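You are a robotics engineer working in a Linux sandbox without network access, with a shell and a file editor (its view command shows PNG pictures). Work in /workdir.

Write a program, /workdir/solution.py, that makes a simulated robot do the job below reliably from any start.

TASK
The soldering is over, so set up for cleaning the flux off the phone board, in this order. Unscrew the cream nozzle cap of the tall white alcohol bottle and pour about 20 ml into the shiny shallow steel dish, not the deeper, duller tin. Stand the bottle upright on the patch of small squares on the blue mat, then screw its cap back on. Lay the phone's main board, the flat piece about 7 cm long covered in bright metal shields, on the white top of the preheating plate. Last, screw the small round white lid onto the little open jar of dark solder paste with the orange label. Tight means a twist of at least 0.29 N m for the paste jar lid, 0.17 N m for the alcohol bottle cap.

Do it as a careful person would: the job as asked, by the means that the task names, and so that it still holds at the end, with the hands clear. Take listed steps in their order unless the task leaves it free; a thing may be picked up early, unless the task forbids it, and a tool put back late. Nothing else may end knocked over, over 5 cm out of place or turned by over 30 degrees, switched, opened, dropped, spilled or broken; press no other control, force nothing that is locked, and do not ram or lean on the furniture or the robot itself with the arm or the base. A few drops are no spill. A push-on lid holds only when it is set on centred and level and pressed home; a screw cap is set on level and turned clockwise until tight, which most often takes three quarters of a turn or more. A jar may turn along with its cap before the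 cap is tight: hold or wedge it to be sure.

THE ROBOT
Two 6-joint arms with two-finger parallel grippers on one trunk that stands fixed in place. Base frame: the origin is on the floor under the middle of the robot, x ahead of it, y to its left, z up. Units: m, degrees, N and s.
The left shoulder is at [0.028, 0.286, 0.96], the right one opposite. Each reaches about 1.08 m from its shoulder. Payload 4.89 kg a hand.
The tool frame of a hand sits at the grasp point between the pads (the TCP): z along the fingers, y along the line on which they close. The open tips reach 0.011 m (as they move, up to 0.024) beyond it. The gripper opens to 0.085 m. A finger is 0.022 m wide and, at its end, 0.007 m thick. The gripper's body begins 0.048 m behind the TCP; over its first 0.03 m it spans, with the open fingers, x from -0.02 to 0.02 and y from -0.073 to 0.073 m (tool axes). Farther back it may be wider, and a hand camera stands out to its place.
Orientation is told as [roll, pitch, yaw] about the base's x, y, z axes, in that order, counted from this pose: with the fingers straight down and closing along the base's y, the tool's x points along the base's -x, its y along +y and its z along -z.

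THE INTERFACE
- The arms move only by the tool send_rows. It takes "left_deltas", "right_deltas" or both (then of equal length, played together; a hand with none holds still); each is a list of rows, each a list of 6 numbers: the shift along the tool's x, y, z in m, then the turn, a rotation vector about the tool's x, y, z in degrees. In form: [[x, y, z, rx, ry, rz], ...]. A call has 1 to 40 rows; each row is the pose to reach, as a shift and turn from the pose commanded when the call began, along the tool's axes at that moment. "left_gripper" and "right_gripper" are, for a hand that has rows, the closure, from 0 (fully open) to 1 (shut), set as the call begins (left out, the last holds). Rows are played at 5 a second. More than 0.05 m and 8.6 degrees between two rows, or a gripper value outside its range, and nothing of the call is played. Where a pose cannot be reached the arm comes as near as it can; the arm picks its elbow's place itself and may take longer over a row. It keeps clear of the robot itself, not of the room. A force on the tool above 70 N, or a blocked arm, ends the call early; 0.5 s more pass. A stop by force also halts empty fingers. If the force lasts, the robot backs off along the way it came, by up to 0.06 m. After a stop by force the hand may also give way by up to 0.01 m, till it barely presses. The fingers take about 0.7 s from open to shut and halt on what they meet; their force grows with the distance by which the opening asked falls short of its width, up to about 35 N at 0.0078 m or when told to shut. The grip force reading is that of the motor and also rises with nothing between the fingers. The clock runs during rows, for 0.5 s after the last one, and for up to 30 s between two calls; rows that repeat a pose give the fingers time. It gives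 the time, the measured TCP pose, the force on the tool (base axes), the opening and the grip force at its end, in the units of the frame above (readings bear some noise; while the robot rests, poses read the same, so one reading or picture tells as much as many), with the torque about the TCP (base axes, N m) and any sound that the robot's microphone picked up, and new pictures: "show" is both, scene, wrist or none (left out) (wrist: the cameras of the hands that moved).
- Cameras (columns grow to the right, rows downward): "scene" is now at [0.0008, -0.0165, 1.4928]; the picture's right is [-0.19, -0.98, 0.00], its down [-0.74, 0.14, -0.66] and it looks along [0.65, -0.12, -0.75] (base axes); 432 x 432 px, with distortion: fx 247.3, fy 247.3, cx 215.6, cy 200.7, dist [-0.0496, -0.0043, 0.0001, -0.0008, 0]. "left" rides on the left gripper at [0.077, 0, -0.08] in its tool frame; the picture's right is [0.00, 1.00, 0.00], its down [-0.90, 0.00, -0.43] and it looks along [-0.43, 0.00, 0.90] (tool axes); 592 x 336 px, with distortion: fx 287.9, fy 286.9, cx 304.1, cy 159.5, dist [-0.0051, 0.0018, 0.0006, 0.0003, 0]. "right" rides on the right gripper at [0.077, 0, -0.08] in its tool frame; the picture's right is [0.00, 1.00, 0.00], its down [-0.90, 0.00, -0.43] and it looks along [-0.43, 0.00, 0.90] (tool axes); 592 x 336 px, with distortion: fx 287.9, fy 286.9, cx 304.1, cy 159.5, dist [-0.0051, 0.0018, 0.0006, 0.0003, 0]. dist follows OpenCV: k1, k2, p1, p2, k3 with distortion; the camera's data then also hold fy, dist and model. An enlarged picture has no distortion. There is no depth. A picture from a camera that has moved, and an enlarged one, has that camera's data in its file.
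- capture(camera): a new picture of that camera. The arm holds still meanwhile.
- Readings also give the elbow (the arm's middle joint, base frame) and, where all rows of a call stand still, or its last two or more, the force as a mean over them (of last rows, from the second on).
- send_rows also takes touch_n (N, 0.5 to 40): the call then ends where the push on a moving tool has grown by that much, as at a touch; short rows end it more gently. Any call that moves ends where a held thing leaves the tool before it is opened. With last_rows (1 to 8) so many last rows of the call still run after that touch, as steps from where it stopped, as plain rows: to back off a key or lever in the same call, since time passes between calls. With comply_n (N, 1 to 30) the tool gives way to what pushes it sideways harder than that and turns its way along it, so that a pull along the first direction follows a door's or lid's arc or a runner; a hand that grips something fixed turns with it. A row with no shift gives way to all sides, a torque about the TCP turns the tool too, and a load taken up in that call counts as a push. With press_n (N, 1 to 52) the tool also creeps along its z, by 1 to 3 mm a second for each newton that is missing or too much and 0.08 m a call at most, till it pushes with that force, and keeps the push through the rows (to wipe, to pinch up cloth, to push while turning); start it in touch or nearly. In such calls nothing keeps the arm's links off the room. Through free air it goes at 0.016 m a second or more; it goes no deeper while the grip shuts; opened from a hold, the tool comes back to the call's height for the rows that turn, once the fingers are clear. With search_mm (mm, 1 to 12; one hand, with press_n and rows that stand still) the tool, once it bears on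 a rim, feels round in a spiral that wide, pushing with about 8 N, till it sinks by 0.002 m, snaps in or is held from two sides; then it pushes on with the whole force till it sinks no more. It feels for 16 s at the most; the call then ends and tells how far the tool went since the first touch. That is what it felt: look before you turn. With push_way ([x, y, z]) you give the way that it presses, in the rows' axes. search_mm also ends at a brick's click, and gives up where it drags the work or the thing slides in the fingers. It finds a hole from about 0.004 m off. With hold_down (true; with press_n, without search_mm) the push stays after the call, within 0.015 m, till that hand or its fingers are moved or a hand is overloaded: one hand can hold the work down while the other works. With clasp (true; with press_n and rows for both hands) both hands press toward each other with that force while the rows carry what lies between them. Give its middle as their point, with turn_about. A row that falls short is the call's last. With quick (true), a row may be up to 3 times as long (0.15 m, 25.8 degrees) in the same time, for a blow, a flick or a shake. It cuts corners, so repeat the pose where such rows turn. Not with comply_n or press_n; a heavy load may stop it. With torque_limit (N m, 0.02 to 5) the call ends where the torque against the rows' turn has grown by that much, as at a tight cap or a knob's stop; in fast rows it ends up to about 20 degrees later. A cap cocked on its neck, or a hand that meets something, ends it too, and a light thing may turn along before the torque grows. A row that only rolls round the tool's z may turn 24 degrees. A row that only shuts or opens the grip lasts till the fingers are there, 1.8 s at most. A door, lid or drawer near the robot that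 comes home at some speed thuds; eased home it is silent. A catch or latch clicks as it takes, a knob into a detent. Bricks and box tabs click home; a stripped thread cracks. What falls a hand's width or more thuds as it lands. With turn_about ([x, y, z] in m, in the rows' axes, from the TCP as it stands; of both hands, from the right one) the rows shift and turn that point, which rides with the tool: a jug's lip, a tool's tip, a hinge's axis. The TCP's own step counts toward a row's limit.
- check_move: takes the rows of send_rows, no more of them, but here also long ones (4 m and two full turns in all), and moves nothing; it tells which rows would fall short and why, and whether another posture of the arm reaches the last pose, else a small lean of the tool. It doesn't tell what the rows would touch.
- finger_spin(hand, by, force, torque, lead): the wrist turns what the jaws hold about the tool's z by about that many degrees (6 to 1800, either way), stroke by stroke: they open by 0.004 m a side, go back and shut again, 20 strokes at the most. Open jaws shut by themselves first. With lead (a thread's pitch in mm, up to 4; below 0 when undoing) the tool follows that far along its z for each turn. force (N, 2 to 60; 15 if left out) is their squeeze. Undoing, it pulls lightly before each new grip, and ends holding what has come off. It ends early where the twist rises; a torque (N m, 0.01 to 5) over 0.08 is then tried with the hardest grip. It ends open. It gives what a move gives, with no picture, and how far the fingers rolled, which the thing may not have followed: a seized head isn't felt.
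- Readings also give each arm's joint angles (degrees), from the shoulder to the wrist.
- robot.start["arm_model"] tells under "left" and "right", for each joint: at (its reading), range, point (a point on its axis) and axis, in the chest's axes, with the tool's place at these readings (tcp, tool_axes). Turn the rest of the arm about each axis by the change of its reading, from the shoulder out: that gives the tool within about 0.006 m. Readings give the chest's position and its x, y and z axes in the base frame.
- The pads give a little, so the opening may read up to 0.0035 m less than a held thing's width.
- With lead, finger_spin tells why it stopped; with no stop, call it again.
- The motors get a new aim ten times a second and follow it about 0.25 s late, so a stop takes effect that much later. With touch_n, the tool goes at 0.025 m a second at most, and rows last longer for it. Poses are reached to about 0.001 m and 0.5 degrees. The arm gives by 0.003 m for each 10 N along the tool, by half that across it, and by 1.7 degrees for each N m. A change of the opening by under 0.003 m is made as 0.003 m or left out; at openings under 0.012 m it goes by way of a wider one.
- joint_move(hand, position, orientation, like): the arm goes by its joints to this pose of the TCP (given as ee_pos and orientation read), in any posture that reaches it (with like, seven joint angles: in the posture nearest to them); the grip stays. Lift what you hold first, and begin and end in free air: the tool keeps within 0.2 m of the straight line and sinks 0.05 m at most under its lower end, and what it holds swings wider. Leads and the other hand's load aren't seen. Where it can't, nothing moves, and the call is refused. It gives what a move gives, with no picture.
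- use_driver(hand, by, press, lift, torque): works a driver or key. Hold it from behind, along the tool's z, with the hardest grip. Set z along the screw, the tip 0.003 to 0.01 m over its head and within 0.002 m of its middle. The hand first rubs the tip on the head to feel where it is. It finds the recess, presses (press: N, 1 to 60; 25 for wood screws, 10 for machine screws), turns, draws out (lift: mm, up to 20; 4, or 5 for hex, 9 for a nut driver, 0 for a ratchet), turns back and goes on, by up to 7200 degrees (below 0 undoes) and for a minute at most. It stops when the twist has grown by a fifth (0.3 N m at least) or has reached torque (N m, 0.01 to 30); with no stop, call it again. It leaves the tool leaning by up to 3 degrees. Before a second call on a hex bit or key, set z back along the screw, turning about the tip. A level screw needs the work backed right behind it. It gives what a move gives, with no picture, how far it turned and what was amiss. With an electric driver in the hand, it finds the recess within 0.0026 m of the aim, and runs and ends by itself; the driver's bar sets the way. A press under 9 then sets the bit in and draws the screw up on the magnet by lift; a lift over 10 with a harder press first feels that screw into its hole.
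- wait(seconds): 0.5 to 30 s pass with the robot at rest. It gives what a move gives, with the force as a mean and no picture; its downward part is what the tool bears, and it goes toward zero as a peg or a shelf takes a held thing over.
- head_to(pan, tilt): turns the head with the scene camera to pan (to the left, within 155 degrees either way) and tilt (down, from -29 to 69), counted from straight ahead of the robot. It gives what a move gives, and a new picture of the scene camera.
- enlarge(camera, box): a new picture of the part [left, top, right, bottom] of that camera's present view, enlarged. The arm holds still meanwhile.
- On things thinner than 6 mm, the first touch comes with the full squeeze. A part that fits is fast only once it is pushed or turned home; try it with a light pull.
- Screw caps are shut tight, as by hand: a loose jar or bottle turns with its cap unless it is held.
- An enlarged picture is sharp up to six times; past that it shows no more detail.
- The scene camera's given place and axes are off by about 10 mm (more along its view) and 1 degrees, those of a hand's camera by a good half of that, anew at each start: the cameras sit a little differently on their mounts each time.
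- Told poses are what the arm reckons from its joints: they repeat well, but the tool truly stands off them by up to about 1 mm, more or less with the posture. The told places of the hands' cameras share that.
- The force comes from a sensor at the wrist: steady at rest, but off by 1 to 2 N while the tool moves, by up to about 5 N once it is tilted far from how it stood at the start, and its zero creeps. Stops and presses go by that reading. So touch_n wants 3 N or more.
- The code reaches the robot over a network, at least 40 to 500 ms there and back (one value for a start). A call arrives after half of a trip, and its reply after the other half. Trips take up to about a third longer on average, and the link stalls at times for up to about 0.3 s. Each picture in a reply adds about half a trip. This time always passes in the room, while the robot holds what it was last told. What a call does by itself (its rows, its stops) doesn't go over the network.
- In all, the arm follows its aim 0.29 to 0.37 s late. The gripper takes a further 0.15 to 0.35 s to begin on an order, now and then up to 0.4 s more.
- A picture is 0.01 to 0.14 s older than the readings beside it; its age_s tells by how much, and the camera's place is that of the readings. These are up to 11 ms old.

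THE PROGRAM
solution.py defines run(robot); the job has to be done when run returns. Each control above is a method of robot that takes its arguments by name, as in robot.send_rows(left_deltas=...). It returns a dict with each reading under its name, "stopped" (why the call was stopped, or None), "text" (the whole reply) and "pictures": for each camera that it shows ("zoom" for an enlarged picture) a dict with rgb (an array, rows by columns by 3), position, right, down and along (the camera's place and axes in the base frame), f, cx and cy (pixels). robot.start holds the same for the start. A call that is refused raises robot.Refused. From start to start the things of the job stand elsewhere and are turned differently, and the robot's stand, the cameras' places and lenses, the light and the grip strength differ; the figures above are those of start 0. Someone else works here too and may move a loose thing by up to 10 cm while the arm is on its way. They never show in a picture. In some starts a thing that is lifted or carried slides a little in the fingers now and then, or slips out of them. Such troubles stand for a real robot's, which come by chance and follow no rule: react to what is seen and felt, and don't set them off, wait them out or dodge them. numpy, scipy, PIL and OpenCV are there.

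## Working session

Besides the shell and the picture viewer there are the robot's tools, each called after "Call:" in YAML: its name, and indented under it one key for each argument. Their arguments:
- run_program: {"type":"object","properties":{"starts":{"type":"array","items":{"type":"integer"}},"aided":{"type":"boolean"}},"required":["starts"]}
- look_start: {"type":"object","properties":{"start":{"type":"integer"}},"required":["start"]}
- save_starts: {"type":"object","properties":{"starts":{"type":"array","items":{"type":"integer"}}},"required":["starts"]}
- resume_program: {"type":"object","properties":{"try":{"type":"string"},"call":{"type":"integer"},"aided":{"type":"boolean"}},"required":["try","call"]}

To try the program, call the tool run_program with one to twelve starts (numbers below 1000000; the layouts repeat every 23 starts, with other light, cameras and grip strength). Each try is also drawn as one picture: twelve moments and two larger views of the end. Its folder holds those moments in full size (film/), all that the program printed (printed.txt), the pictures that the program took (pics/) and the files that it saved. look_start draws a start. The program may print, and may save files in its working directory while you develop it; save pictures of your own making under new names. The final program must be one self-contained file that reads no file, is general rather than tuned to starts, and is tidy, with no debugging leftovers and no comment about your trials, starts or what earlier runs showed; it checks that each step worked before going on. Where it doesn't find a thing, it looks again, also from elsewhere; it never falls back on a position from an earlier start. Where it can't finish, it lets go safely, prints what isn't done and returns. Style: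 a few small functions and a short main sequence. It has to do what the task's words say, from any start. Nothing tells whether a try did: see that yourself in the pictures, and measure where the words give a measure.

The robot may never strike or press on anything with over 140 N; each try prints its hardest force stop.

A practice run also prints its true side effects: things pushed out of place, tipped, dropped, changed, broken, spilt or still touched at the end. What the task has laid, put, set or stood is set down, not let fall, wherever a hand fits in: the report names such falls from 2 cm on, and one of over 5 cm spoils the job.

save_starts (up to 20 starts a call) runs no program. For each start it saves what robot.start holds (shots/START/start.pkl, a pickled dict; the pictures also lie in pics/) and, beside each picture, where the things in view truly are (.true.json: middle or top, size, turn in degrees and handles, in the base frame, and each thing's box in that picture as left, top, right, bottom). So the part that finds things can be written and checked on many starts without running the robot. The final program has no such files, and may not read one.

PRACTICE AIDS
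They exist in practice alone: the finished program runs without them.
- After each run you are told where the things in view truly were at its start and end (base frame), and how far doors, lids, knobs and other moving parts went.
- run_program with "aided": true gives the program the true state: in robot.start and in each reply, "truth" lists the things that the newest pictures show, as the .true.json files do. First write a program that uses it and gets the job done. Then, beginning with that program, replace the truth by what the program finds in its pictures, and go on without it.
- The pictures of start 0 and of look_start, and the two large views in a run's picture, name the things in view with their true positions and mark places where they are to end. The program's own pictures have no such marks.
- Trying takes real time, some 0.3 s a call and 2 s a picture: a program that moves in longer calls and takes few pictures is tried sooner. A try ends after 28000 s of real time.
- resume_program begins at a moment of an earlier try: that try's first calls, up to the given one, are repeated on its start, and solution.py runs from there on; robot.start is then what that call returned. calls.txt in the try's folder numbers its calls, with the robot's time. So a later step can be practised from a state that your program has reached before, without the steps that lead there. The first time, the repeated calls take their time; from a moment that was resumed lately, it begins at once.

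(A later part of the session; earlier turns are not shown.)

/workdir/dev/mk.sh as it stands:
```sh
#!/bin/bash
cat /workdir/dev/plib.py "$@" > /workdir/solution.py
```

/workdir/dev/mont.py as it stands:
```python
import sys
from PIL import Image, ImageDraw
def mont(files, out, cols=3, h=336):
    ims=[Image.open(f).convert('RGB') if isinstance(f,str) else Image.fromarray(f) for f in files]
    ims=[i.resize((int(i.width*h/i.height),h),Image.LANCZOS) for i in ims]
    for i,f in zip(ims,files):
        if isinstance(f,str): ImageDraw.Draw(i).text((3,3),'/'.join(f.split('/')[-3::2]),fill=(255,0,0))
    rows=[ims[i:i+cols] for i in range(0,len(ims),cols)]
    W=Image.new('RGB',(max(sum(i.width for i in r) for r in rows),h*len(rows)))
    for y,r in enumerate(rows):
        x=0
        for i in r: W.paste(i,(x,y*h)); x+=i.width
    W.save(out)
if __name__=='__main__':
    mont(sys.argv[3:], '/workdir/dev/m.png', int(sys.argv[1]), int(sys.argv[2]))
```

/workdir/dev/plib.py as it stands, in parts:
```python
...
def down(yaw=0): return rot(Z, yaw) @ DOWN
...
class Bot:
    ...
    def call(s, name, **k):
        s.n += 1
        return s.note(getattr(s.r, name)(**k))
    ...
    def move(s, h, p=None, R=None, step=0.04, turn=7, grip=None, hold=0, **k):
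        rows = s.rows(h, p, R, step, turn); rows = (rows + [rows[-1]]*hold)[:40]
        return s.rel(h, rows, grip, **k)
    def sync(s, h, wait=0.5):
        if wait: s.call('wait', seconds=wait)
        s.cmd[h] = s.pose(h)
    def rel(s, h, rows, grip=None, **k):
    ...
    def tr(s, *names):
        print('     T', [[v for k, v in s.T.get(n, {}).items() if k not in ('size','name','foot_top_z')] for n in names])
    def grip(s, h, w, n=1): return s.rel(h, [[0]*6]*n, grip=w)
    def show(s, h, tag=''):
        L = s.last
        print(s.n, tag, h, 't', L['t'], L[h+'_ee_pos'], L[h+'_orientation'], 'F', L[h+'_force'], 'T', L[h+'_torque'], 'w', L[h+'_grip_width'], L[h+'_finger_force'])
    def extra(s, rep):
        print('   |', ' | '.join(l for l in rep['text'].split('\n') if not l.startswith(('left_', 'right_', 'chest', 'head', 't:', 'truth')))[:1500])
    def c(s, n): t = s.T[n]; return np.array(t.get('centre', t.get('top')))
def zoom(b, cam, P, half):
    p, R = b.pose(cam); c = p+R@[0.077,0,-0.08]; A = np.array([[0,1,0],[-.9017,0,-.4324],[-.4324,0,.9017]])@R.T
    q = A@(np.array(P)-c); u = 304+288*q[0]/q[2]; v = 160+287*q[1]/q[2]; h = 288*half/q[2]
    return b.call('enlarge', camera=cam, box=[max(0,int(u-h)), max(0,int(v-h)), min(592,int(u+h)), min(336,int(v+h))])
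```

```bash
cd /workdir && cat runs/011_start0/printed.txt | sed -n 1,70p; sed -n 76,84p runs/011_start1/calls.txt | cut -c1-200
cat > dev/p8.py <<'EOF'
def run(robot):
    b = Bot(robot); N = ['alcohol bottle','alcohol bottle cap']
    b.call('capture', camera='right'); b.tr(*N)
    for i in range(10):
        r = b.rel('left', [[0,0,0,0,0,2],[0,0,0,0,0,4]]); b.show('left', 'more'); print(b.last['right_torque'], end=''); b.tr(*N)
        if 'sound' in r['text'] or 'heard' in r['text']: b.extra(r)
    for k in range(2):
        b.grip('left', 0.034); b.rel('left', [[0,0,0,0,0,-a] for a in (20,40,60,80)]); b.grip('left', 0)
        for i in range(8):
            r = b.rel('left', [[0,0,0,0,0,5],[0,0,0,0,0,10]]); b.show('left', 'more'); print(b.last['right_torque'], end=''); b.tr(*N)
            if 'sound' in r['text'] or 'heard' in r['text']: b.extra(r)
    b.call('capture', camera='right')
EOF
dev/mk.sh dev/p8.py
```

```text
8  right t 20.7 [0.4672, -0.1211, 0.8059] [-0.3, 66.0, -97.4] F [-0.7, -0.4, 1.6] T [-0.29, -0.02, -0.13] w 0.038 33.7
14 unscrew left t 33.7 [0.4681, -0.113, 0.8713] [0.1, -0.1, -52.1] F [-0.4, -1.1, 0.6] T [0.15, -0.08, -0.02] w 0.0244 34.9
     T [[[0.468, -0.113, 0.866], 171.0, 0], [[0.468, -0.113, 0.803], 81.0, 0]]
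20 unscrew left t 47.5 [0.4682, -0.1131, 0.872] [0.1, 0.0, -52.5] F [0.1, 2.1, 1.1] T [0.04, -0.03, -0.03] w 0.0244 35.3
     T [[[0.468, -0.113, 0.868], -99.0, 0], [[0.468, -0.113, 0.804], 81.0, 0]]
26 unscrew left t 61.1 [0.468, -0.1131, 0.8724] [0.1, 0.0, -51.6] F [3.1, 0.5, 0.0] T [0.04, -0.01, -0.02] w 0.0248 34.6
     T [[[0.467, -0.113, 0.87], -9.0, 0], [[0.467, -0.113, 0.805], 81.0, 0]]
32 unscrew left t 74.3 [0.4676, -0.1132, 0.8727] [-0.2, 0.3, -52.3] F [0.7, 1.9, -0.5] T [0.02, 0.04, 0.0] w 0.0244 35.3
     T [[[0.467, -0.113, 0.872], 81.0, 1], [[0.467, -0.113, 0.806], 81.0, 0]]
34  left t 78.7 [0.4675, -0.113, 0.92] [-0.2, 0.3, -52.3] F [0.4, -0.2, -0.5] T [0.02, 0.06, -0.01] w 0.0244 34.7
     T [[[0.467, -0.113, 0.919], 81.0, 0]]
     T [[[0.467, -0.112, 0.851], 81.0, 0]]
     T [[[0.62, -0.124, 0.851], 74.0, 0]]
     T [[[0.61, -0.165, 0.841], 72.0, 60]]
     T [[[0.62, -0.124, 0.851], 74.0, 0]]
     T [[[0.607, 0.052, 0.85], 86.0, 2]]
64  right t 142.7 [0.6072, 0.047, 0.8126] [0.6, 66.3, -92.8] F [0.4, 0.8, 2.5] T [-0.33, 0.0, -0.03] w 0.038 33.7
     T [[[0.607, 0.052, 0.807], 86.0, 2]]
     T [[[0.608, 0.051, 0.902], 82.0, 0], [[0.607, 0.052, 0.807], 86.0, 2]]
67 0.8728000000000001 left t 154.1 [0.6078, 0.0516, 0.8707] [0.0, 0.2, -48.4] F [-0.7, 0.4, 0.1] T [0.12, -0.1, 0.0] w 0.024 34.4
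     T [[[0.608, 0.051, 0.872], 82.0, 1]]
   stopped 69 stopped in row 19 (left hand): the torque grew by the amount asked; the commanded pose is now the measured one
69 screw t0 0.0 f0 0.1 left t 161.1 [0.6076, 0.0516, 0.8698] [-0.2, -0.2, -132.6] F [0.9, -1.0, 1.1] T [0.35, 0.09, -0.01] w 0.024 35.0
70 more left t 162.4 [0.6075, 0.0516, 0.8698] [-0.2, -0.1, -136.4] F [0.5, -1.4, -0.3] T [0.38, 0.07, 0.02] w 0.024 34.6
     T [[[0.607, 0.052, 0.806], 86.0, 1], [[0.607, 0.051, 0.871], -6.0, 1], [[0.532, 0.082, 0.768], -82.0, 0], [[0.52, 0.14, 0.757], -90.0, 0]]
71 more left t 163.7 [0.6074, 0.0516, 0.8698] [-0.2, -0.1, -140.4] F [0.9, -1.5, -0.4] T [0.42, 0.18, 0.02] w 0.024 34.8
     T [[[0.607, 0.052, 0.806], 86.0, 1], [[0.607, 0.051, 0.871], -10.0, 1], [[0.532, 0.082, 0.768], -82.0, 0], [[0.52, 0.14, 0.757], -90.0, 0]]
72 more left t 165.0 [0.6074, 0.0516, 0.8697] [-0.3, -0.1, -144.3] F [0.6, -1.4, 0.2] T [0.4, 0.15, 0.04] w 0.024 35.2
     T [[[0.607, 0.052, 0.806], 86.0, 1], [[0.607, 0.051, 0.871], -14.0, 1], [[0.532, 0.082, 0.768], -82.0, 0], [[0.52, 0.14, 0.757], -90.0, 0]]
     T [[[0.607, 0.051, 0.871], -14.0, 1], [[0.607, 0.052, 0.806], 86.0, 1]]
87 board right t 196.6 [0.5691, -0.2577, 0.7765] [-0.5, 0.5, 67.9] F [-2.7, -0.7, 10.1] T [0.09, -0.06, 0.0] w 0.0 25.1
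   stopped 88 stopped in row 3 (right hand): the held thing left the tool; the commanded pose is now the measured one
     T [[[0.577, -0.26, 0.751], -22.0, 0]]
     T [[[0.577, -0.26, 0.751], -22.0, 0]]
90  right t 202.9 [0.8051, -0.1601, 0.8744] [0.1, 0.1, -0.1] F [0.2, -0.3, -0.8] T [0.02, 0.01, 0.01] w 0.0 27.9
91  right t 209.1 [0.8053, -0.1599, 0.8531] [0.1, -0.1, -0.1] F [-0.5, -0.5, 0.3] T [0.04, -0.12, 0.0] w 0.0 24.9
     T [[[0.577, -0.26, 0.751], -22.0, 0]]
99  left t 224.0 [0.5195, 0.1395, 0.7761] [0.0, 0.0, -45.3] F [-0.4, 0.0, 0.3] T [0.01, -0.05, 0.01] w 0.036 34.7
     T [[[0.519, 0.139, 0.807], -92.0, 6]]
     T [[[0.45, 0.114, 0.802], -38.0, 6], [[0.45, 0.115, 0.768], -76.0, 0]]
104  left t 237.0 [0.4496, 0.1146, 0.8031] [-0.1, -0.1, 8.2] F [-0.1, -0.2, 1.2] T [0.06, 0.0, 0.01] w 0.036 35.4
105 screw t0 0.01 f0 1.2 left t 241.7 [0.4496, 0.1142, 0.8029] [-0.3, -0.1, -51.9] F [-0.6, -0.8, 5.6] T [-0.03, 0.05, 0.01] w 0.036 35.1
     T [[[0.608, 0.053, 0.806], 86.0, 0], [[0.608, 0.053, 0.87], -14.0, 0], [[0.451, 0.115, 0.77], -80.0, 5], [[0.449, 0.115, 0.786], -98.0, 5]]
110 screw t0 0.0 f0 0.0 left t 254.0 [0.4508, 0.1148, 0.8025] [0.1, -0.4, -51.7] F [1.3, -0.2, 5.0] T [-0.02, -0.12, 0.02] w 0.0356 34.5
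     T [[[0.608, 0.053, 0.806], 86.0, 0], [[0.608, 0.053, 0.87], -14.0, 0], [[0.452, 0.112, 0.769], -102.0, 1], [[0.452, 0.112, 0.785], -158.0, 1]]
     T [[[0.451, 0.112, 0.81], -158.0, 1], [[0.452, 0.112, 0.794], -102.0, 1]]
     T [[[0.451, 0.112, 0.824], -156.0, 1], [[0.452, 0.113, 0.808], -101.0, 1]]
118  right t 267.6 [0.45, 0.1036, 0.8009] [-0.3, 68.1, -90.3] F [2.9, -0.2, 2.5] T [-0.4, -0.06, -0.13] w 0.0332 35.1
118  left t 267.6 [0.4485, 0.1147, 0.8417] [-0.2, 0.1, -50.3] F [-3.7, 0.1, -1.0] T [0.05, 0.11, -0.02] w 0.0356 34.0
120 screw t0 -0.02 f0 -1.0 left t 272.6 [0.4505, 0.1151, 0.8403] [-0.2, 0.0, -130.0] F [1.5, 1.6, 2.9] T [0.23, 0.07, 0.03] w 0.0356 34.9
     T [[[0.608, 0.053, 0.806], 86.0, 0], [[0.608, 0.053, 0.87], -14.0, 0], [[0.448, 0.113, 0.808], -101.0, 1], [[0.448, 0.113, 0.823], 124.0, 1]]
125 screw t0 0.0 f0 0.6 left t 284.4 [0.4496, 0.1147, 0.8388] [-0.3, 0.0, -129.8] F [-0.8, -0.5, 4.6] T [0.08, 0.08, 0.03] w 0.036 34.5
     T [[[0.608, 0.053, 0.806], 86.0, 0], [[0.608, 0.053, 0.87], -14.0, 0], [[0.449, 0.114, 0.808], -101.0, 0], [[0.448, 0.114, 0.822], 45.0, 1]]
   stopped 130 stopped in row 16 (left hand): the torque grew by the amount asked; the commanded pose is now the measured one
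130 screw t0 0.01 f0 1.3 left t 296.3 [0.4492, 0.1147, 0.8378] [0.1, -0.3, -111.9] F [-0.3, 0.1, 0.5] T [-0.02, 0.06, -0.03] w 0.036 34.9
131 more left t 297.6 [0.4495, 0.1147, 0.8378] [0.1, -0.4, -114.7] F [0.5, -0.4, -0.4] T [-0.03, 0.01, 0.48] w 0.036 34.9
     T [[[0.608, 0.053, 0.806], 86.0, 0], [[0.608, 0.053, 0.87], -14.0, 0], [[0.45, 0.114, 0.807], -103.0, 1], [[0.449, 0.114, 0.82], -20.0, 1]]
132 more left t 298.9 [0.4497, 0.1147, 0.8377] [0.1, -0.5, -118.8] F [0.3, -0.3, -0.5] T [-0.02, 0.03, 0.53] w 0.036 34.8
     T [[[0.608, 0.053, 0.806], 86.0, 0], [[0.608, 0.053, 0.87], -14.0, 0], [[0.45, 0.114, 0.807], -103.0, 1], [[0.45, 0.114, 0.82], -24.0, 1]]
133 more left t 300.2 [0.4497, 0.1146, 0.8377] [0.0, -0.2, -122.6] F [0.3, -0.6, 0.4] T [-0.04, 0.04, 0.55] w 0.036 34.6
     T [[[0.608, 0.053, 0.806], 86.0, 0], [[0.608, 0.053, 0.87], -14.0, 0], [[0.45, 0.114, 0.807], -103.0, 1], [[0.45, 0.114, 0.82], -28.0, 1]]
     T [[[0.45, 0.114, 0.82], -28.0, 1], [[0.45, 0.114, 0.807], -103.0, 1]]
     T [[[0.45, 0.115, 0.782], 73.0, 0], [[0.45, 0.115, 0.768], -3.0, 0]]
76 159.5 s send_rows
77 162.4 s send_rows
78 163.9 s send_rows
79 167.7 s send_rows
80 169.1 s send_rows
81 170.2 s send_rows
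82 171.3 s send_rows
83 171.3 s capture
84 172.7 s send_rows
```

Call:
resume_program:
  try: "011_start1"
  call: 79
  aided: true

```text
start 1: the program ran to its end; ended at 206 s after 34 calls; force stops 0; side effects: alcohol bottle is still touched; alcohol bottle/cap is still touched; picture: runs/012_start1/film.png
truly, at the start (base frame, m): alcohol bottle middle [0.499, -0.096, 0.803], turned 145.0 degrees; steel dipping dish middle [0.618, -0.066, 0.764], turned 57.0 degrees; mat screw grid top [0.549, 0.124, 0.753], turned -90.0 degrees; phone main board middle [0.548, -0.175, 0.751], turned -141.0 degrees; preheating plate top top [0.805, -0.11, 0.829], turned -90.0 degrees; solder paste jar middle [0.427, 0.158, 0.769], turned 32.0 degrees; alcohol bottle cap middle [0.499, -0.096, 0.865], turned 145.0 degrees; phone battery middle [0.567, 0.27, 0.76], turned -91.0 degrees; opened phone middle [0.579, 0.268, 0.757], turned -91.0 degrees; marker pen middle [0.653, 0.222, 0.757], turned -1.0 degrees; marker pen cap middle [0.653, 0.272, 0.757], turned -1.0 degrees; purple screwdriver middle [0.671, 0.253, 0.757], turned 2.0 degrees; tweezers arm middle [0.677, 0.261, 0.757], turned to -0.0 degrees (shut 0.0, open 3.0); vibration motor middle [0.631, 0.307, 0.754], turned -90.0 degrees; tweezers middle [0.677, 0.268, 0.754], turned -177.0 degrees; paste jar lid middle [0.52, 0.19, 0.757], turned -90.0 degrees
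truly, at the end (base frame, m): alcohol bottle middle [0.607, 0.103, 0.806], turned 144.0 degrees; steel dipping dish middle [0.618, -0.066, 0.764], turned 57.0 degrees; mat screw grid top [0.549, 0.124, 0.753], turned -90.0 degrees; phone main board middle [0.548, -0.175, 0.751], turned -141.0 degrees; preheating plate top top [0.805, -0.11, 0.829], turned -90.0 degrees; solder paste jar middle [0.427, 0.158, 0.769], turned 32.0 degrees; alcohol bottle cap middle [0.607, 0.103, 0.869], turned -112.0 degrees; marker pen middle [0.653, 0.222, 0.757], turned -1.0 degrees; paste jar lid middle [0.52, 0.19, 0.757], turned -90.0 degrees; iron stand middle [0.735, 0.215, 0.772], turned -90.0 degrees; opened phone middle [0.579, 0.268, 0.757], turned -91.0 degrees; preheating plate cord middle [0.781, 0.056, 0.766]; phone battery middle [0.567, 0.27, 0.76], turned -91.0 degrees; tweezers arm middle [0.677, 0.261, 0.757], turned to -0.0 degrees (shut 0.0, open 3.0); purple screwdriver middle [0.671, 0.253, 0.757], turned 2.0 degrees; tweezers middle [0.677, 0.268, 0.754], turned -177.0 degrees
truly, parts that move: tweezers arm turns from 0 (shut) to 3 (open) degrees: -0 at the start, -0 to -0 on the way, -0 at the end; plate temperature dial turns from 0 (shut) to 270 (open) degrees: 0 at the start, 0 to 0 on the way, 0 at the end; preheating plate switch turns from 0 (shut) to 44 (open) degrees: -0 at the start, -0 to -0 on the way, -0 at the end
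T [[[0.607, 0.103, 0.806], 143.0, 0], [[0.607, 0.103, 0.869], -113.0, 0]]
20 more left t 189.8 [0.6075, 0.1043, 0.8676] [0.0, 0.2, -108.6] F [-0.5, -1.7, 0.4] T [-0.14, -0.02, 0.48] w 0.0243 43.0
[-0.28, -0.06, -0.59]     T [[[0.607, 0.104, 0.806], 143.0, 0], [[0.607, 0.104, 0.868], -113.0, 0]]
21 more left t 190.9 [0.6075, 0.1045, 0.8677] [-0.1, 0.2, -118.2] F [1.8, -0.9, -0.2] T [-0.11, -0.12, 0.75] w 0.0243 43.0
[-0.15, -0.11, -0.84]     T [[[0.607, 0.103, 0.806], 142.0, 0], [[0.607, 0.103, 0.869], -114.0, 0]]
22 more left t 192.0 [0.6072, 0.1045, 0.8676] [-0.1, 0.0, -128.7] F [0.1, -1.8, 0.4] T [-0.17, -0.15, 0.52] w 0.0243 42.6
[-0.19, -0.09, -0.68]     T [[[0.607, 0.104, 0.806], 143.0, 0], [[0.607, 0.104, 0.869], -113.0, 0]]
26 more left t 197.2 [0.6074, 0.1042, 0.8678] [-0.2, 0.3, -58.3] F [0.5, -1.2, 1.2] T [-0.06, -0.12, 0.65] w 0.0243 42.6
[-0.21, -0.12, -0.76]     T [[[0.607, 0.103, 0.806], 142.0, 0], [[0.607, 0.104, 0.868], -114.0, 0]]
27 more left t 198.6 [0.6073, 0.1045, 0.868] [-0.1, 0.4, -67.9] F [0.1, 0.9, 0.0] T [-0.03, 0.06, 0.9] w 0.0243 43.0
[-0.17, -0.08, -1.03]     T [[[0.608, 0.102, 0.806], 143.0, 0], [[0.608, 0.103, 0.869], -114.0, 0]]
28 more left t 199.7 [0.6077, 0.1037, 0.8679] [-0.1, 0.3, -78.7] F [0.4, -1.2, 0.1] T [-0.21, -0.07, 0.55] w 0.0243 42.0
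[-0.19, -0.13, -0.69]     T [[[0.607, 0.104, 0.806], 144.0, 0], [[0.607, 0.104, 0.869], -112.0, 0]]
29 more left t 200.8 [0.6075, 0.1041, 0.868] [0.0, 0.2, -88.0] F [0.7, -1.1, 0.0] T [-0.04, -0.09, 0.77] w 0.024 42.8
[-0.26, -0.18, -0.96]     T [[[0.608, 0.103, 0.806], 143.0, 0], [[0.607, 0.103, 0.869], -113.0, 0]]
30 more left t 201.9 [0.6077, 0.1047, 0.8678] [-0.2, 0.3, -98.4] F [2.0, 0.2, 1.5] T [0.03, -0.1, 0.56] w 0.0243 42.8
[-0.13, -0.12, -0.7]     T [[[0.607, 0.103, 0.806], 144.0, 0], [[0.607, 0.103, 0.868], -112.0, 0]]
31 more left t 203.0 [0.6073, 0.1038, 0.8678] [0.0, 0.3, -108.7] F [0.4, -1.0, 1.1] T [-0.18, -0.08, 0.55] w 0.0243 43.2
[-0.23, -0.11, -0.71]     T [[[0.607, 0.103, 0.806], 144.0, 0], [[0.607, 0.104, 0.868], -112.0, 0]]
32 more left t 204.1 [0.6075, 0.1042, 0.8678] [-0.1, 0.2, -118.1] F [1.6, -1.1, 0.9] T [-0.13, -0.11, 0.75] w 0.0243 42.8
[-0.22, -0.12, -0.89]     T [[[0.607, 0.103, 0.806], 143.0, 0], [[0.607, 0.103, 0.868], -113.0, 0]]
33 more left t 205.4 [0.6074, 0.1042, 0.8679] [-0.1, 0.1, -128.7] F [2.3, -1.1, -0.4] T [-0.02, 0.02, 0.49] w 0.0243 42.4
[-0.18, -0.12, -0.64]     T [[[0.607, 0.103, 0.806], 144.0, 0], [[0.607, 0.103, 0.869], -112.0, 0]]
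```

```bash
cd /workdir && cat runs/012_start1/printed.txt | sed -n 1,34p
```

```text
     T [[[0.607, 0.103, 0.806], 145.0, 1], [[0.607, 0.102, 0.869], -66.0, 1]]
2 more left t 168.9 [0.6071, 0.1049, 0.8674] [-0.2, 0.4, -93.3] F [-0.5, -0.1, -0.4] T [0.01, -0.11, 0.16] w 0.024 43.2
[-0.19, -0.12, -0.3]     T [[[0.607, 0.103, 0.806], 144.0, 1], [[0.607, 0.102, 0.869], -69.0, 1]]
3 more left t 170.0 [0.6074, 0.1049, 0.8674] [-0.2, 0.4, -97.2] F [0.1, 0.7, 0.1] T [-0.14, 0.0, 0.18] w 0.024 41.9
[-0.12, -0.11, -0.31]     T [[[0.607, 0.103, 0.806], 144.0, 1], [[0.607, 0.102, 0.869], -73.0, 1]]
4 more left t 171.1 [0.6074, 0.1048, 0.8674] [-0.3, 0.4, -101.1] F [-0.5, -0.6, -0.5] T [0.05, -0.07, 0.2] w 0.024 42.8
[-0.15, -0.1, -0.32]     T [[[0.607, 0.103, 0.806], 144.0, 1], [[0.607, 0.102, 0.869], -77.0, 1]]
5 more left t 172.2 [0.6076, 0.105, 0.8673] [-0.3, 0.2, -105.3] F [-0.6, 0.0, -0.8] T [0.04, -0.05, 0.18] w 0.024 42.6
[-0.16, -0.09, -0.32]     T [[[0.607, 0.103, 0.806], 144.0, 1], [[0.607, 0.103, 0.869], -81.0, 1]]
6 more left t 173.2 [0.6076, 0.1049, 0.8673] [-0.3, 0.3, -109.1] F [-0.2, -0.1, -0.1] T [-0.05, -0.07, 0.2] w 0.024 42.3
[-0.18, -0.1, -0.35]     T [[[0.607, 0.103, 0.806], 144.0, 1], [[0.607, 0.103, 0.869], -85.0, 1]]
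7 more left t 174.4 [0.6073, 0.1049, 0.8672] [-0.2, 0.4, -112.8] F [1.4, 0.0, 0.2] T [-0.06, -0.02, 0.28] w 0.024 43.2
[-0.18, -0.13, -0.39]     T [[[0.607, 0.103, 0.806], 144.0, 1], [[0.607, 0.103, 0.869], -89.0, 1]]
8 more left t 175.5 [0.6073, 0.1051, 0.8672] [-0.2, 0.3, -116.6] F [2.0, -0.4, -0.5] T [0.0, -0.1, 0.37] w 0.024 43.1
[-0.27, -0.17, -0.47]     T [[[0.607, 0.103, 0.806], 144.0, 1], [[0.606, 0.103, 0.869], -93.0, 1]]
9 more left t 176.6 [0.6077, 0.1049, 0.8672] [-0.2, 0.4, -120.8] F [1.4, -0.4, 0.0] T [-0.07, 0.03, 0.44] w 0.024 42.7
[-0.24, -0.18, -0.57]     T [[[0.607, 0.103, 0.806], 144.0, 1], [[0.607, 0.103, 0.869], -97.0, 1]]
10 more left t 177.7 [0.608, 0.1048, 0.8672] [-0.4, 0.3, -124.6] F [1.7, -0.9, 0.4] T [-0.07, -0.16, 0.48] w 0.024 43.1
[-0.2, -0.12, -0.67]     T [[[0.607, 0.103, 0.806], 144.0, 1], [[0.607, 0.103, 0.869], -101.0, 1]]
11 more left t 178.8 [0.6075, 0.1048, 0.8674] [-0.1, 0.4, -128.4] F [2.0, -0.5, -0.1] T [-0.12, -0.16, 0.51] w 0.024 43.0
[-0.21, -0.22, -0.65]     T [[[0.607, 0.103, 0.806], 144.0, 1], [[0.606, 0.103, 0.869], -104.0, 1]]
15 more left t 184.2 [0.6071, 0.1045, 0.868] [0.0, 0.3, -58.6] F [0.2, -0.9, -0.7] T [-0.05, 0.07, 0.44] w 0.024 43.1
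[-0.14, -0.09, -0.62]     T [[[0.607, 0.103, 0.806], 144.0, 1], [[0.607, 0.103, 0.869], -112.0, 1]]
16 more left t 185.3 [0.6074, 0.1048, 0.868] [0.1, 0.2, -68.6] F [-0.5, -1.4, -0.9] T [-0.04, -0.07, 0.67] w 0.0243 42.8
[-0.19, -0.05, -0.75]     T [[[0.607, 0.104, 0.806], 143.0, 0], [[0.607, 0.103, 0.869], -113.0, 0]]
17 more left t 186.4 [0.6073, 0.104, 0.8676] [0.1, 0.1, -78.6] F [0.1, -4.0, -0.9] T [0.03, 0.02, 0.43] w 0.0243 42.5
[-0.27, -0.09, -0.57]     T [[[0.607, 0.104, 0.806], 143.0, 0], [[0.607, 0.104, 0.868], -112.0, 0]]
18 more left t 187.5 [0.6077, 0.1041, 0.8678] [0.0, 0.0, -88.4] F [-0.3, -3.2, -0.6] T [0.0, -0.05, 0.78] w 0.024 43.0
[-0.28, -0.1, -0.92]     T [[[0.608, 0.104, 0.806], 143.0, 0], [[0.607, 0.104, 0.869], -113.0, 0]]
19 more left t 188.7 [0.6075, 0.1045, 0.8677] [-0.1, 0.4, -98.4] F [1.5, -0.5, -0.6] T [-0.06, -0.18, 0.58] w 0.0243 42.9
[-0.16, -0.06, -0.7]     T [[[0.607, 0.103, 0.806], 143.0, 0], [[0.607, 0.103, 0.869], -113.0, 0]]
20 more left t 189.8 [0.6075, 0.1043, 0.8676] [0.0, 0.2, -108.6] F [-0.5, -1.7, 0.4] T [-0.14, -0.02, 0.48] w 0.0243 43.0
[-0.28, -0.06, -0.59]     T [[[0.607, 0.104, 0.806], 143.0, 0], [[0.607, 0.104, 0.868], -113.0, 0]]
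21 more left t 190.9 [0.6075, 0.1045, 0.8677] [-0.1, 0.2, -118.2] F [1.8, -0.9, -0.2] T [-0.11, -0.12, 0.75] w 0.0243 43.0
```

```bash
cd /workdir && ls runs/011_start0/pics | grep png | tr '\n' ' '; echo; ls runs/011_start1/pics | grep png | tr '\n' ' '; echo; for r in 004 005 006 007 008 009 010; do echo $r $(ls runs/${r}_start0/pics | grep png | tr '\n' ' '); done
cat > dev/p8.py <<'EOF'
def at(P, z): return np.array([P[0], P[1], z])
def reach(w): return -0.0332+np.sqrt(0.0573**2-(w/2-0.0065)**2)
def run(robot):
    b = Bot(robot); N = 'phone main board'
    for depth, ask in ((0.0015, 0.0), (0.003, 0.034), (0.0005, 0.034)):
        b.call('capture', camera='right'); b.tr(N)
        P = b.c(N); y = (b.T[N]['yaw']+90+90) % 180-90
        b.move('right', at(P, 0.83), down(y), grip=0.052, show='wrist'); zoom(b, 'right', P, 0.045)
        b.move('right', at(P, 0.78), step=0.015, show='wrist'); b.move('right', at(P, 0.765), step=0.001, touch_n=4); b.sync('right'); b.show('right', 'touch')
        b.move('right', at(P, 0.75+reach(0.04)-depth)); b.show('right', 'down'); b.grip('right', ask); b.show('right', 'board'); b.tr(N)
        b.move('right', at(P, 0.79), step=0.004, show='wrist'); b.tr(N); b.show('right', 'up')
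        b.move('right', at(P, 0.86), down(0), step=0.02, show='wrist'); b.tr(N); b.show('right', 'up')
        b.move('right', at(P, 0.785), down(y), step=0.02); b.move('right', at(P, 0.765), step=0.001, touch_n=4); b.show('right', 'put'); b.tr(N); b.grip('right', 0.052); b.move('right', at(P, 0.83), step=0.02)
EOF
dev/mk.sh dev/p8.py; sed -n 78,88p runs/011_start0/calls.txt
```

```text
000_left.png 000_right.png 000_scene.png 001_left.png 002_right.png 005_right.png 008_right.png 012_right.png 014_left.png 018_left.png 026_left.png 034_left.png 042_left.png 045_left.png 046_scene.png 048_left.png 050_right.png 051_right.png 052_left.png 055_right.png 056_zoom.png 060_zoom.png 064_zoom.png 067_zoom.png 071_zoom.png 075_zoom.png 076_right.png 078_left.png 078_scene.png 079_right.png 081_right.png 084_left.png 087_right.png 093_right.png 101_right.png 104_right.png 111_right.png 113_right.png 117_right.png 120_left.png 122_left.png 125_left.png 127_left.png 129_left.png 139_left.png 142_left.png 144_right.png 145_right.png 147_zoom.png 164_right.png 173_left.png 
000_left.png 000_right.png 000_scene.png 001_left.png 002_right.png 005_right.png 008_right.png 012_right.png 014_left.png 018_left.png 026_left.png 034_left.png 042_left.png 045_left.png 046_scene.png 048_left.png 050_right.png 051_right.png 052_left.png 055_right.png 056_zoom.png 060_zoom.png 063_zoom.png 067_zoom.png 071_zoom.png 074_zoom.png 075_right.png 078_left.png 078_scene.png 079_right.png 081_right.png 084_left.png 087_right.png 105_right.png 113_right.png 116_right.png 122_right.png 125_right.png 129_right.png 131_left.png 133_left.png 137_left.png 139_left.png 140_left.png 150_left.png 153_left.png 155_right.png 156_right.png 158_zoom.png 
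004 000_left.png 000_right.png 000_scene.png 006_right.png 006_scene.png 007_zoom.png 008_zoom.png 009_right.png 009_scene.png 013_left.png 013_scene.png 014_zoom.png 015_right.png
005 000_left.png 000_right.png 000_scene.png 018_right.png 020_left.png 020_scene.png 023_left.png 023_scene.png 024_right.png 025_zoom.png 028_right.png 029_zoom.png
006 031_zoom.png 040_right.png 075_right.png 089_right.png 090_zoom.png 094_right.png 095_zoom.png 098_right.png 099_zoom.png 102_right.png 103_zoom.png 106_right.png 107_zoom.png 110_right.png 111_zoom.png 115_right.png 116_zoom.png 119_right.png 120_zoom.png 123_right.png 124_zoom.png 127_right.png 128_zoom.png 132_right.png 133_zoom.png 136_right.png 137_zoom.png 140_right.png 141_zoom.png 142_right.png
007 000_left.png 000_right.png 000_scene.png 004_zoom.png 006_zoom.png 008_zoom.png 012_zoom.png 013_zoom.png 017_zoom.png 019_zoom.png 022_zoom.png 026_zoom.png
008 000_left.png 000_right.png 000_scene.png 007_zoom.png 009_zoom.png 012_zoom.png 043_left.png 044_left.png 045_left.png 047_zoom.png 048_left.png 049_left.png 051_left.png
009 052_left.png 060_left.png 062_left.png 069_left.png 070_left.png 077_left.png 078_left.png 085_left.png 086_left.png 092_left.png
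010 000_left.png 000_right.png 000_scene.png 001_left.png 002_right.png 005_right.png 007_right.png 011_right.png 014_left.png 017_left.png 020_left.png 021_scene.png 023_left.png 025_right.png 026_right.png 027_left.png 030_right.png 031_zoom.png 035_zoom.png 039_zoom.png 042_zoom.png 046_zoom.png 050_zoom.png 051_right.png 054_left.png 054_scene.png 055_right.png 057_right.png 060_left.png 063_right.png 162_right.png 169_right.png 172_right.png 178_right.png 180_right.png 184_right.png 186_left.png 188_left.png 191_left.png 193_left.png 195_left.png 218_left.png 220_left.png 222_right.png 223_right.png 226_zoom.png 259_right.png 268_left.png
78 175.7 s send_rows
79 177.4 s send_rows
80 181.7 s send_rows
81 184.8 s send_rows
82 186.3 s send_rows
83 188.1 s send_rows
84 192.1 s send_rows
85 193.3 s wait
86 194.4 s send_rows
87 196.6 s send_rows
88 197.9 s send_rows
```

Call:
resume_program:
  try: "011_start0"
  call: 82
  aided: true

```text
start 0: the program ran to its end; ended at 264 s after 42 calls; force stops 0; side effects: main board was dropped, not set down; phone main board was let fall 8 cm into its place; picture: runs/013_start0/film.png
truly, at the start (base frame, m): alcohol bottle middle [0.468, -0.113, 0.803], turned 81.0 degrees; steel dipping dish middle [0.625, -0.109, 0.764], turned -157.0 degrees; mat screw grid top [0.549, 0.074, 0.753], turned -90.0 degrees; phone main board middle [0.57, -0.258, 0.751], turned -22.0 degrees; preheating plate top top [0.805, -0.16, 0.829], turned -90.0 degrees; solder paste jar middle [0.532, 0.082, 0.768], turned -82.0 degrees; scrap shield middle [0.655, -0.274, 0.755], turned 0.0 degrees; scrap tin middle [0.655, -0.26, 0.768], turned -90.0 degrees; phone battery middle [0.567, 0.22, 0.76], turned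 -91.0 degrees; opened phone middle [0.579, 0.218, 0.757], turned -91.0 degrees; paste jar lid middle [0.52, 0.14, 0.757], turned -90.0 degrees; marker pen middle [0.653, 0.172, 0.757], turned -1.0 degrees; scrap shield middle [0.643, -0.253, 0.755], turned -120.0 degrees; marker pen cap middle [0.653, 0.222, 0.757], turned -1.0 degrees; scrap shield middle [0.667, -0.253, 0.755], turned 120.0 degrees; purple screwdriver middle [0.671, 0.203, 0.757], turned 2.0 degrees
truly, at the end (base frame, m): alcohol bottle middle [0.608, 0.053, 0.806], turned 86.0 degrees; steel dipping dish middle [0.625, -0.109, 0.764], turned -157.0 degrees; mat screw grid top [0.549, 0.074, 0.753], turned -90.0 degrees; phone main board middle [0.583, -0.278, 0.751], turned -84.0 degrees; preheating plate top top [0.805, -0.16, 0.829], turned -90.0 degrees; solder paste jar middle [0.532, 0.082, 0.768], turned -82.0 degrees; scrap shield middle [0.643, -0.253, 0.755], turned -120.0 degrees; scrap tin middle [0.655, -0.26, 0.768], turned -90.0 degrees; scrap shield middle [0.655, -0.274, 0.755], turned 0.0 degrees; scrap shield middle [0.667, -0.253, 0.755], turned 120.0 degrees; preheating plate switch middle [0.717, -0.24, 0.775], turned to -0.0 degrees (shut 0.0, open 44.0); plate temperature dial middle [0.72, -0.184, 0.779], turned to 0.0 degrees (shut 0.0, open 270.0); flux syringe middle [0.512, 0.278, 0.762], turned 118.0 degrees; flux syringe cap middle [0.479, 0.26, 0.762], turned 118.0 degrees; grey screwdriver middle [0.478, 0.293, 0.761], turned 125.0 degrees; earpiece speaker middle [0.504, 0.248, 0.754], turned -89.0 degrees
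truly, parts that move: plate temperature dial turns from 0 (shut) to 270 (open) degrees: 0 at the start, 0 to 0 on the way, 0 at the end; preheating plate switch turns from 0 (shut) to 44 (open) degrees: -0 at the start, -0 to -0 on the way, -0 at the end; tweezers arm turns from 0 (shut) to 3 (open) degrees: -0 at the start, -0 to -0 on the way, -0 at the end
he measured one
     T [[[0.577, -0.261, 0.751], -21.0, 0]]
9 up right t 198.8 [0.5703, -0.2578, 0.7858] [0.0, 0.0, 67.8] F [-0.3, -0.5, -0.4] T [0.08, -0.05, 0.0] w 0.0 27.4
     T [[[0.577, -0.261, 0.751], -21.0, 0]]
10 up right t 201.8 [0.5697, -0.2579, 0.8606] [-0.1, -0.1, 0.2] F [-0.1, -0.3, -0.6] T [0.03, -0.03, -0.01] w 0.0 27.3
12 put right t 208.1 [0.5701, -0.258, 0.7768] [0.0, 0.2, 68.1] F [-0.2, 0.0, 0.1] T [-0.01, -0.06, 0.0] w 0.0 24.8
     T [[[0.578, -0.261, 0.751], -21.0, 0]]
     T [[[0.581, -0.262, 0.751], -21.0, 0]]
20 touch right t 219.7 [0.5812, -0.2622, 0.7709] [0.1, -0.3, 69.1] F [-0.6, 0.1, -0.3] T [-0.01, -0.05, 0.01] w 0.052 0.1
21 down right t 220.8 [0.5811, -0.2622, 0.7708] [0.0, -0.3, 69.1] F [-0.8, 0.1, 2.1] T [-0.05, -0.07, -0.02] w 0.052 0.3
22 board right t 222.7 [0.5806, -0.2618, 0.7727] [0.0, -0.1, 69.0] F [-1.6, -1.1, 9.3] T [0.09, 0.0, -0.02] w 0.0376 11.1
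     T [[[0.581, -0.262, 0.751], -21.0, 0]]
     T [[[0.581, -0.262, 0.768], -21.0, 0]]
23 up right t 224.8 [0.5804, -0.2622, 0.7898] [0.0, -0.1, 69.0] F [0.1, -0.1, -0.9] T [0.01, 0.01, -0.01] w 0.0372 9.7
     T [[[0.58, -0.263, 0.838], -90.0, 0]]
24 up right t 227.8 [0.5803, -0.262, 0.8594] [-0.1, -0.3, -0.1] F [-0.2, -0.1, -0.9] T [0.0, -0.02, -0.02] w 0.0372 8.9
26 put right t 234.5 [0.5806, -0.2619, 0.7732] [0.0, -0.1, 68.8] F [-1.2, -0.8, 0.0] T [0.09, -0.17, 0.01] w 0.0372 9.3
     T [[[0.582, -0.262, 0.751], -21.0, 0]]
     T [[[0.581, -0.262, 0.751], -21.0, 0]]
34 touch right t 245.7 [0.5815, -0.2621, 0.7707] [0.0, -0.1, 68.8] F [-0.4, 0.0, 0.1] T [-0.03, -0.06, 0.0] w 0.0524 0.0
35 down right t 246.8 [0.5803, -0.2618, 0.7717] [0.0, -0.1, 68.8] F [0.2, 0.0, 0.1] T [-0.02, 0.02, -0.01] w 0.0524 0.0
36 board right t 248.9 [0.5806, -0.2617, 0.773] [-0.1, 0.4, 68.8] F [0.5, -0.5, 1.7] T [0.1, -0.07, -0.02] w 0.0376 11.5
     T [[[0.581, -0.262, 0.751], -21.0, 0]]
     T [[[0.581, -0.262, 0.768], -21.0, 0]]
37 up right t 250.8 [0.5801, -0.2619, 0.7901] [-0.1, 0.4, 68.8] F [-0.1, -0.8, -1.9] T [0.09, -0.02, -0.02] w 0.038 12.9
   stopped 38 stopped in row 10 (right hand): the held thing left the tool; the commanded pose is now the measured one
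     T [[[0.582, -0.278, 0.751], -84.0, 0]]
38 up right t 253.8 [0.5803, -0.2613, 0.8596] [-0.4, 0.1, 0.4] F [-0.2, 0.0, -0.6] T [-0.03, -0.03, -0.02] w 0.0336 0.1
40 put right t 260.2 [0.5809, -0.2623, 0.7761] [0.1, 0.2, 69.1] F [0.2, -0.3, 0.9] T [0.02, 0.01, -0.01] w 0.0336 0.3
     T [[[0.582, -0.278, 0.751], -84.0, 0]]
```

```bash
cd /workdir && cat runs/013_start0/printed.txt; cd dev; python mont.py 3 336 $(ls ../runs/013_start0/pics/*.png | tail -18 | head -9)
```

```text
     T [[[0.57, -0.258, 0.751], -22.0, 0]]
6 touch right t 194.7 [0.5698, -0.2582, 0.7705] [0.0, 0.1, 67.8] F [-0.1, -0.5, 0.4] T [0.05, -0.02, 0.0] w 0.052 0.0
7 down right t 195.8 [0.5698, -0.2582, 0.7705] [-0.1, 0.1, 67.8] F [0.0, -0.4, 0.7] T [0.04, -0.01, 0.01] w 0.052 0.0
8 board right t 197.3 [0.5712, -0.2582, 0.7763] [-0.2, -0.2, 67.8] F [-1.0, -1.4, 12.9] T [0.15, -0.03, 0.0] w 0.0 24.6
     T [[[0.578, -0.261, 0.751], -21.0, 0]]
   stopped 9 stopped in row 5 (right hand): the held thing left the tool; the commanded pose is now the measured one
     T [[[0.577, -0.261, 0.751], -21.0, 0]]
9 up right t 198.8 [0.5703, -0.2578, 0.7858] [0.0, 0.0, 67.8] F [-0.3, -0.5, -0.4] T [0.08, -0.05, 0.0] w 0.0 27.4
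     T [[[0.577, -0.261, 0.751], -21.0, 0]]
10 up right t 201.8 [0.5697, -0.2579, 0.8606] [-0.1, -0.1, 0.2] F [-0.1, -0.3, -0.6] T [0.03, -0.03, -0.01] w 0.0 27.3
12 put right t 208.1 [0.5701, -0.258, 0.7768] [0.0, 0.2, 68.1] F [-0.2, 0.0, 0.1] T [-0.01, -0.06, 0.0] w 0.0 24.8
     T [[[0.578, -0.261, 0.751], -21.0, 0]]
     T [[[0.581, -0.262, 0.751], -21.0, 0]]
20 touch right t 219.7 [0.5812, -0.2622, 0.7709] [0.1, -0.3, 69.1] F [-0.6, 0.1, -0.3] T [-0.01, -0.05, 0.01] w 0.052 0.1
21 down right t 220.8 [0.5811, -0.2622, 0.7708] [0.0, -0.3, 69.1] F [-0.8, 0.1, 2.1] T [-0.05, -0.07, -0.02] w 0.052 0.3
22 board right t 222.7 [0.5806, -0.2618, 0.7727] [0.0, -0.1, 69.0] F [-1.6, -1.1, 9.3] T [0.09, 0.0, -0.02] w 0.0376 11.1
     T [[[0.581, -0.262, 0.751], -21.0, 0]]
     T [[[0.581, -0.262, 0.768], -21.0, 0]]
23 up right t 224.8 [0.5804, -0.2622, 0.7898] [0.0, -0.1, 69.0] F [0.1, -0.1, -0.9] T [0.01, 0.01, -0.01] w 0.0372 9.7
     T [[[0.58, -0.263, 0.838], -90.0, 0]]
24 up right t 227.8 [0.5803, -0.262, 0.8594] [-0.1, -0.3, -0.1] F [-0.2, -0.1, -0.9] T [0.0, -0.02, -0.02] w 0.0372 8.9
26 put right t 234.5 [0.5806, -0.2619, 0.7732] [0.0, -0.1, 68.8] F [-1.2, -0.8, 0.0] T [0.09, -0.17, 0.01] w 0.0372 9.3
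     T [[[0.582, -0.262, 0.751], -21.0, 0]]
     T [[[0.581, -0.262, 0.751], -21.0, 0]]
34 touch right t 245.7 [0.5815, -0.2621, 0.7707] [0.0, -0.1, 68.8] F [-0.4, 0.0, 0.1] T [-0.03, -0.06, 0.0] w 0.0524 0.0
35 down right t 246.8 [0.5803, -0.2618, 0.7717] [0.0, -0.1, 68.8] F [0.2, 0.0, 0.1] T [-0.02, 0.02, -0.01] w 0.0524 0.0
36 board right t 248.9 [0.5806, -0.2617, 0.773] [-0.1, 0.4, 68.8] F [0.5, -0.5, 1.7] T [0.1, -0.07, -0.02] w 0.0376 11.5
     T [[[0.581, -0.262, 0.751], -21.0, 0]]
     T [[[0.581, -0.262, 0.768], -21.0, 0]]
37 up right t 250.8 [0.5801, -0.2619, 0.7901] [-0.1, 0.4, 68.8] F [-0.1, -0.8, -1.9] T [0.09, -0.02, -0.02] w 0.038 12.9
   stopped 38 stopped in row 10 (right hand): the held thing left the tool; the commanded pose is now the measured one
     T [[[0.582, -0.278, 0.751], -84.0, 0]]
38 up right t 253.8 [0.5803, -0.2613, 0.8596] [-0.4, 0.1, 0.4] F [-0.2, 0.0, -0.6] T [-0.03, -0.03, -0.02] w 0.0336 0.1
40 put right t 260.2 [0.5809, -0.2623, 0.7761] [0.1, 0.2, 69.1] F [0.2, -0.3, 0.9] T [0.02, 0.01, -0.01] w 0.0336 0.3
     T [[[0.582, -0.278, 0.751], -84.0, 0]]
```

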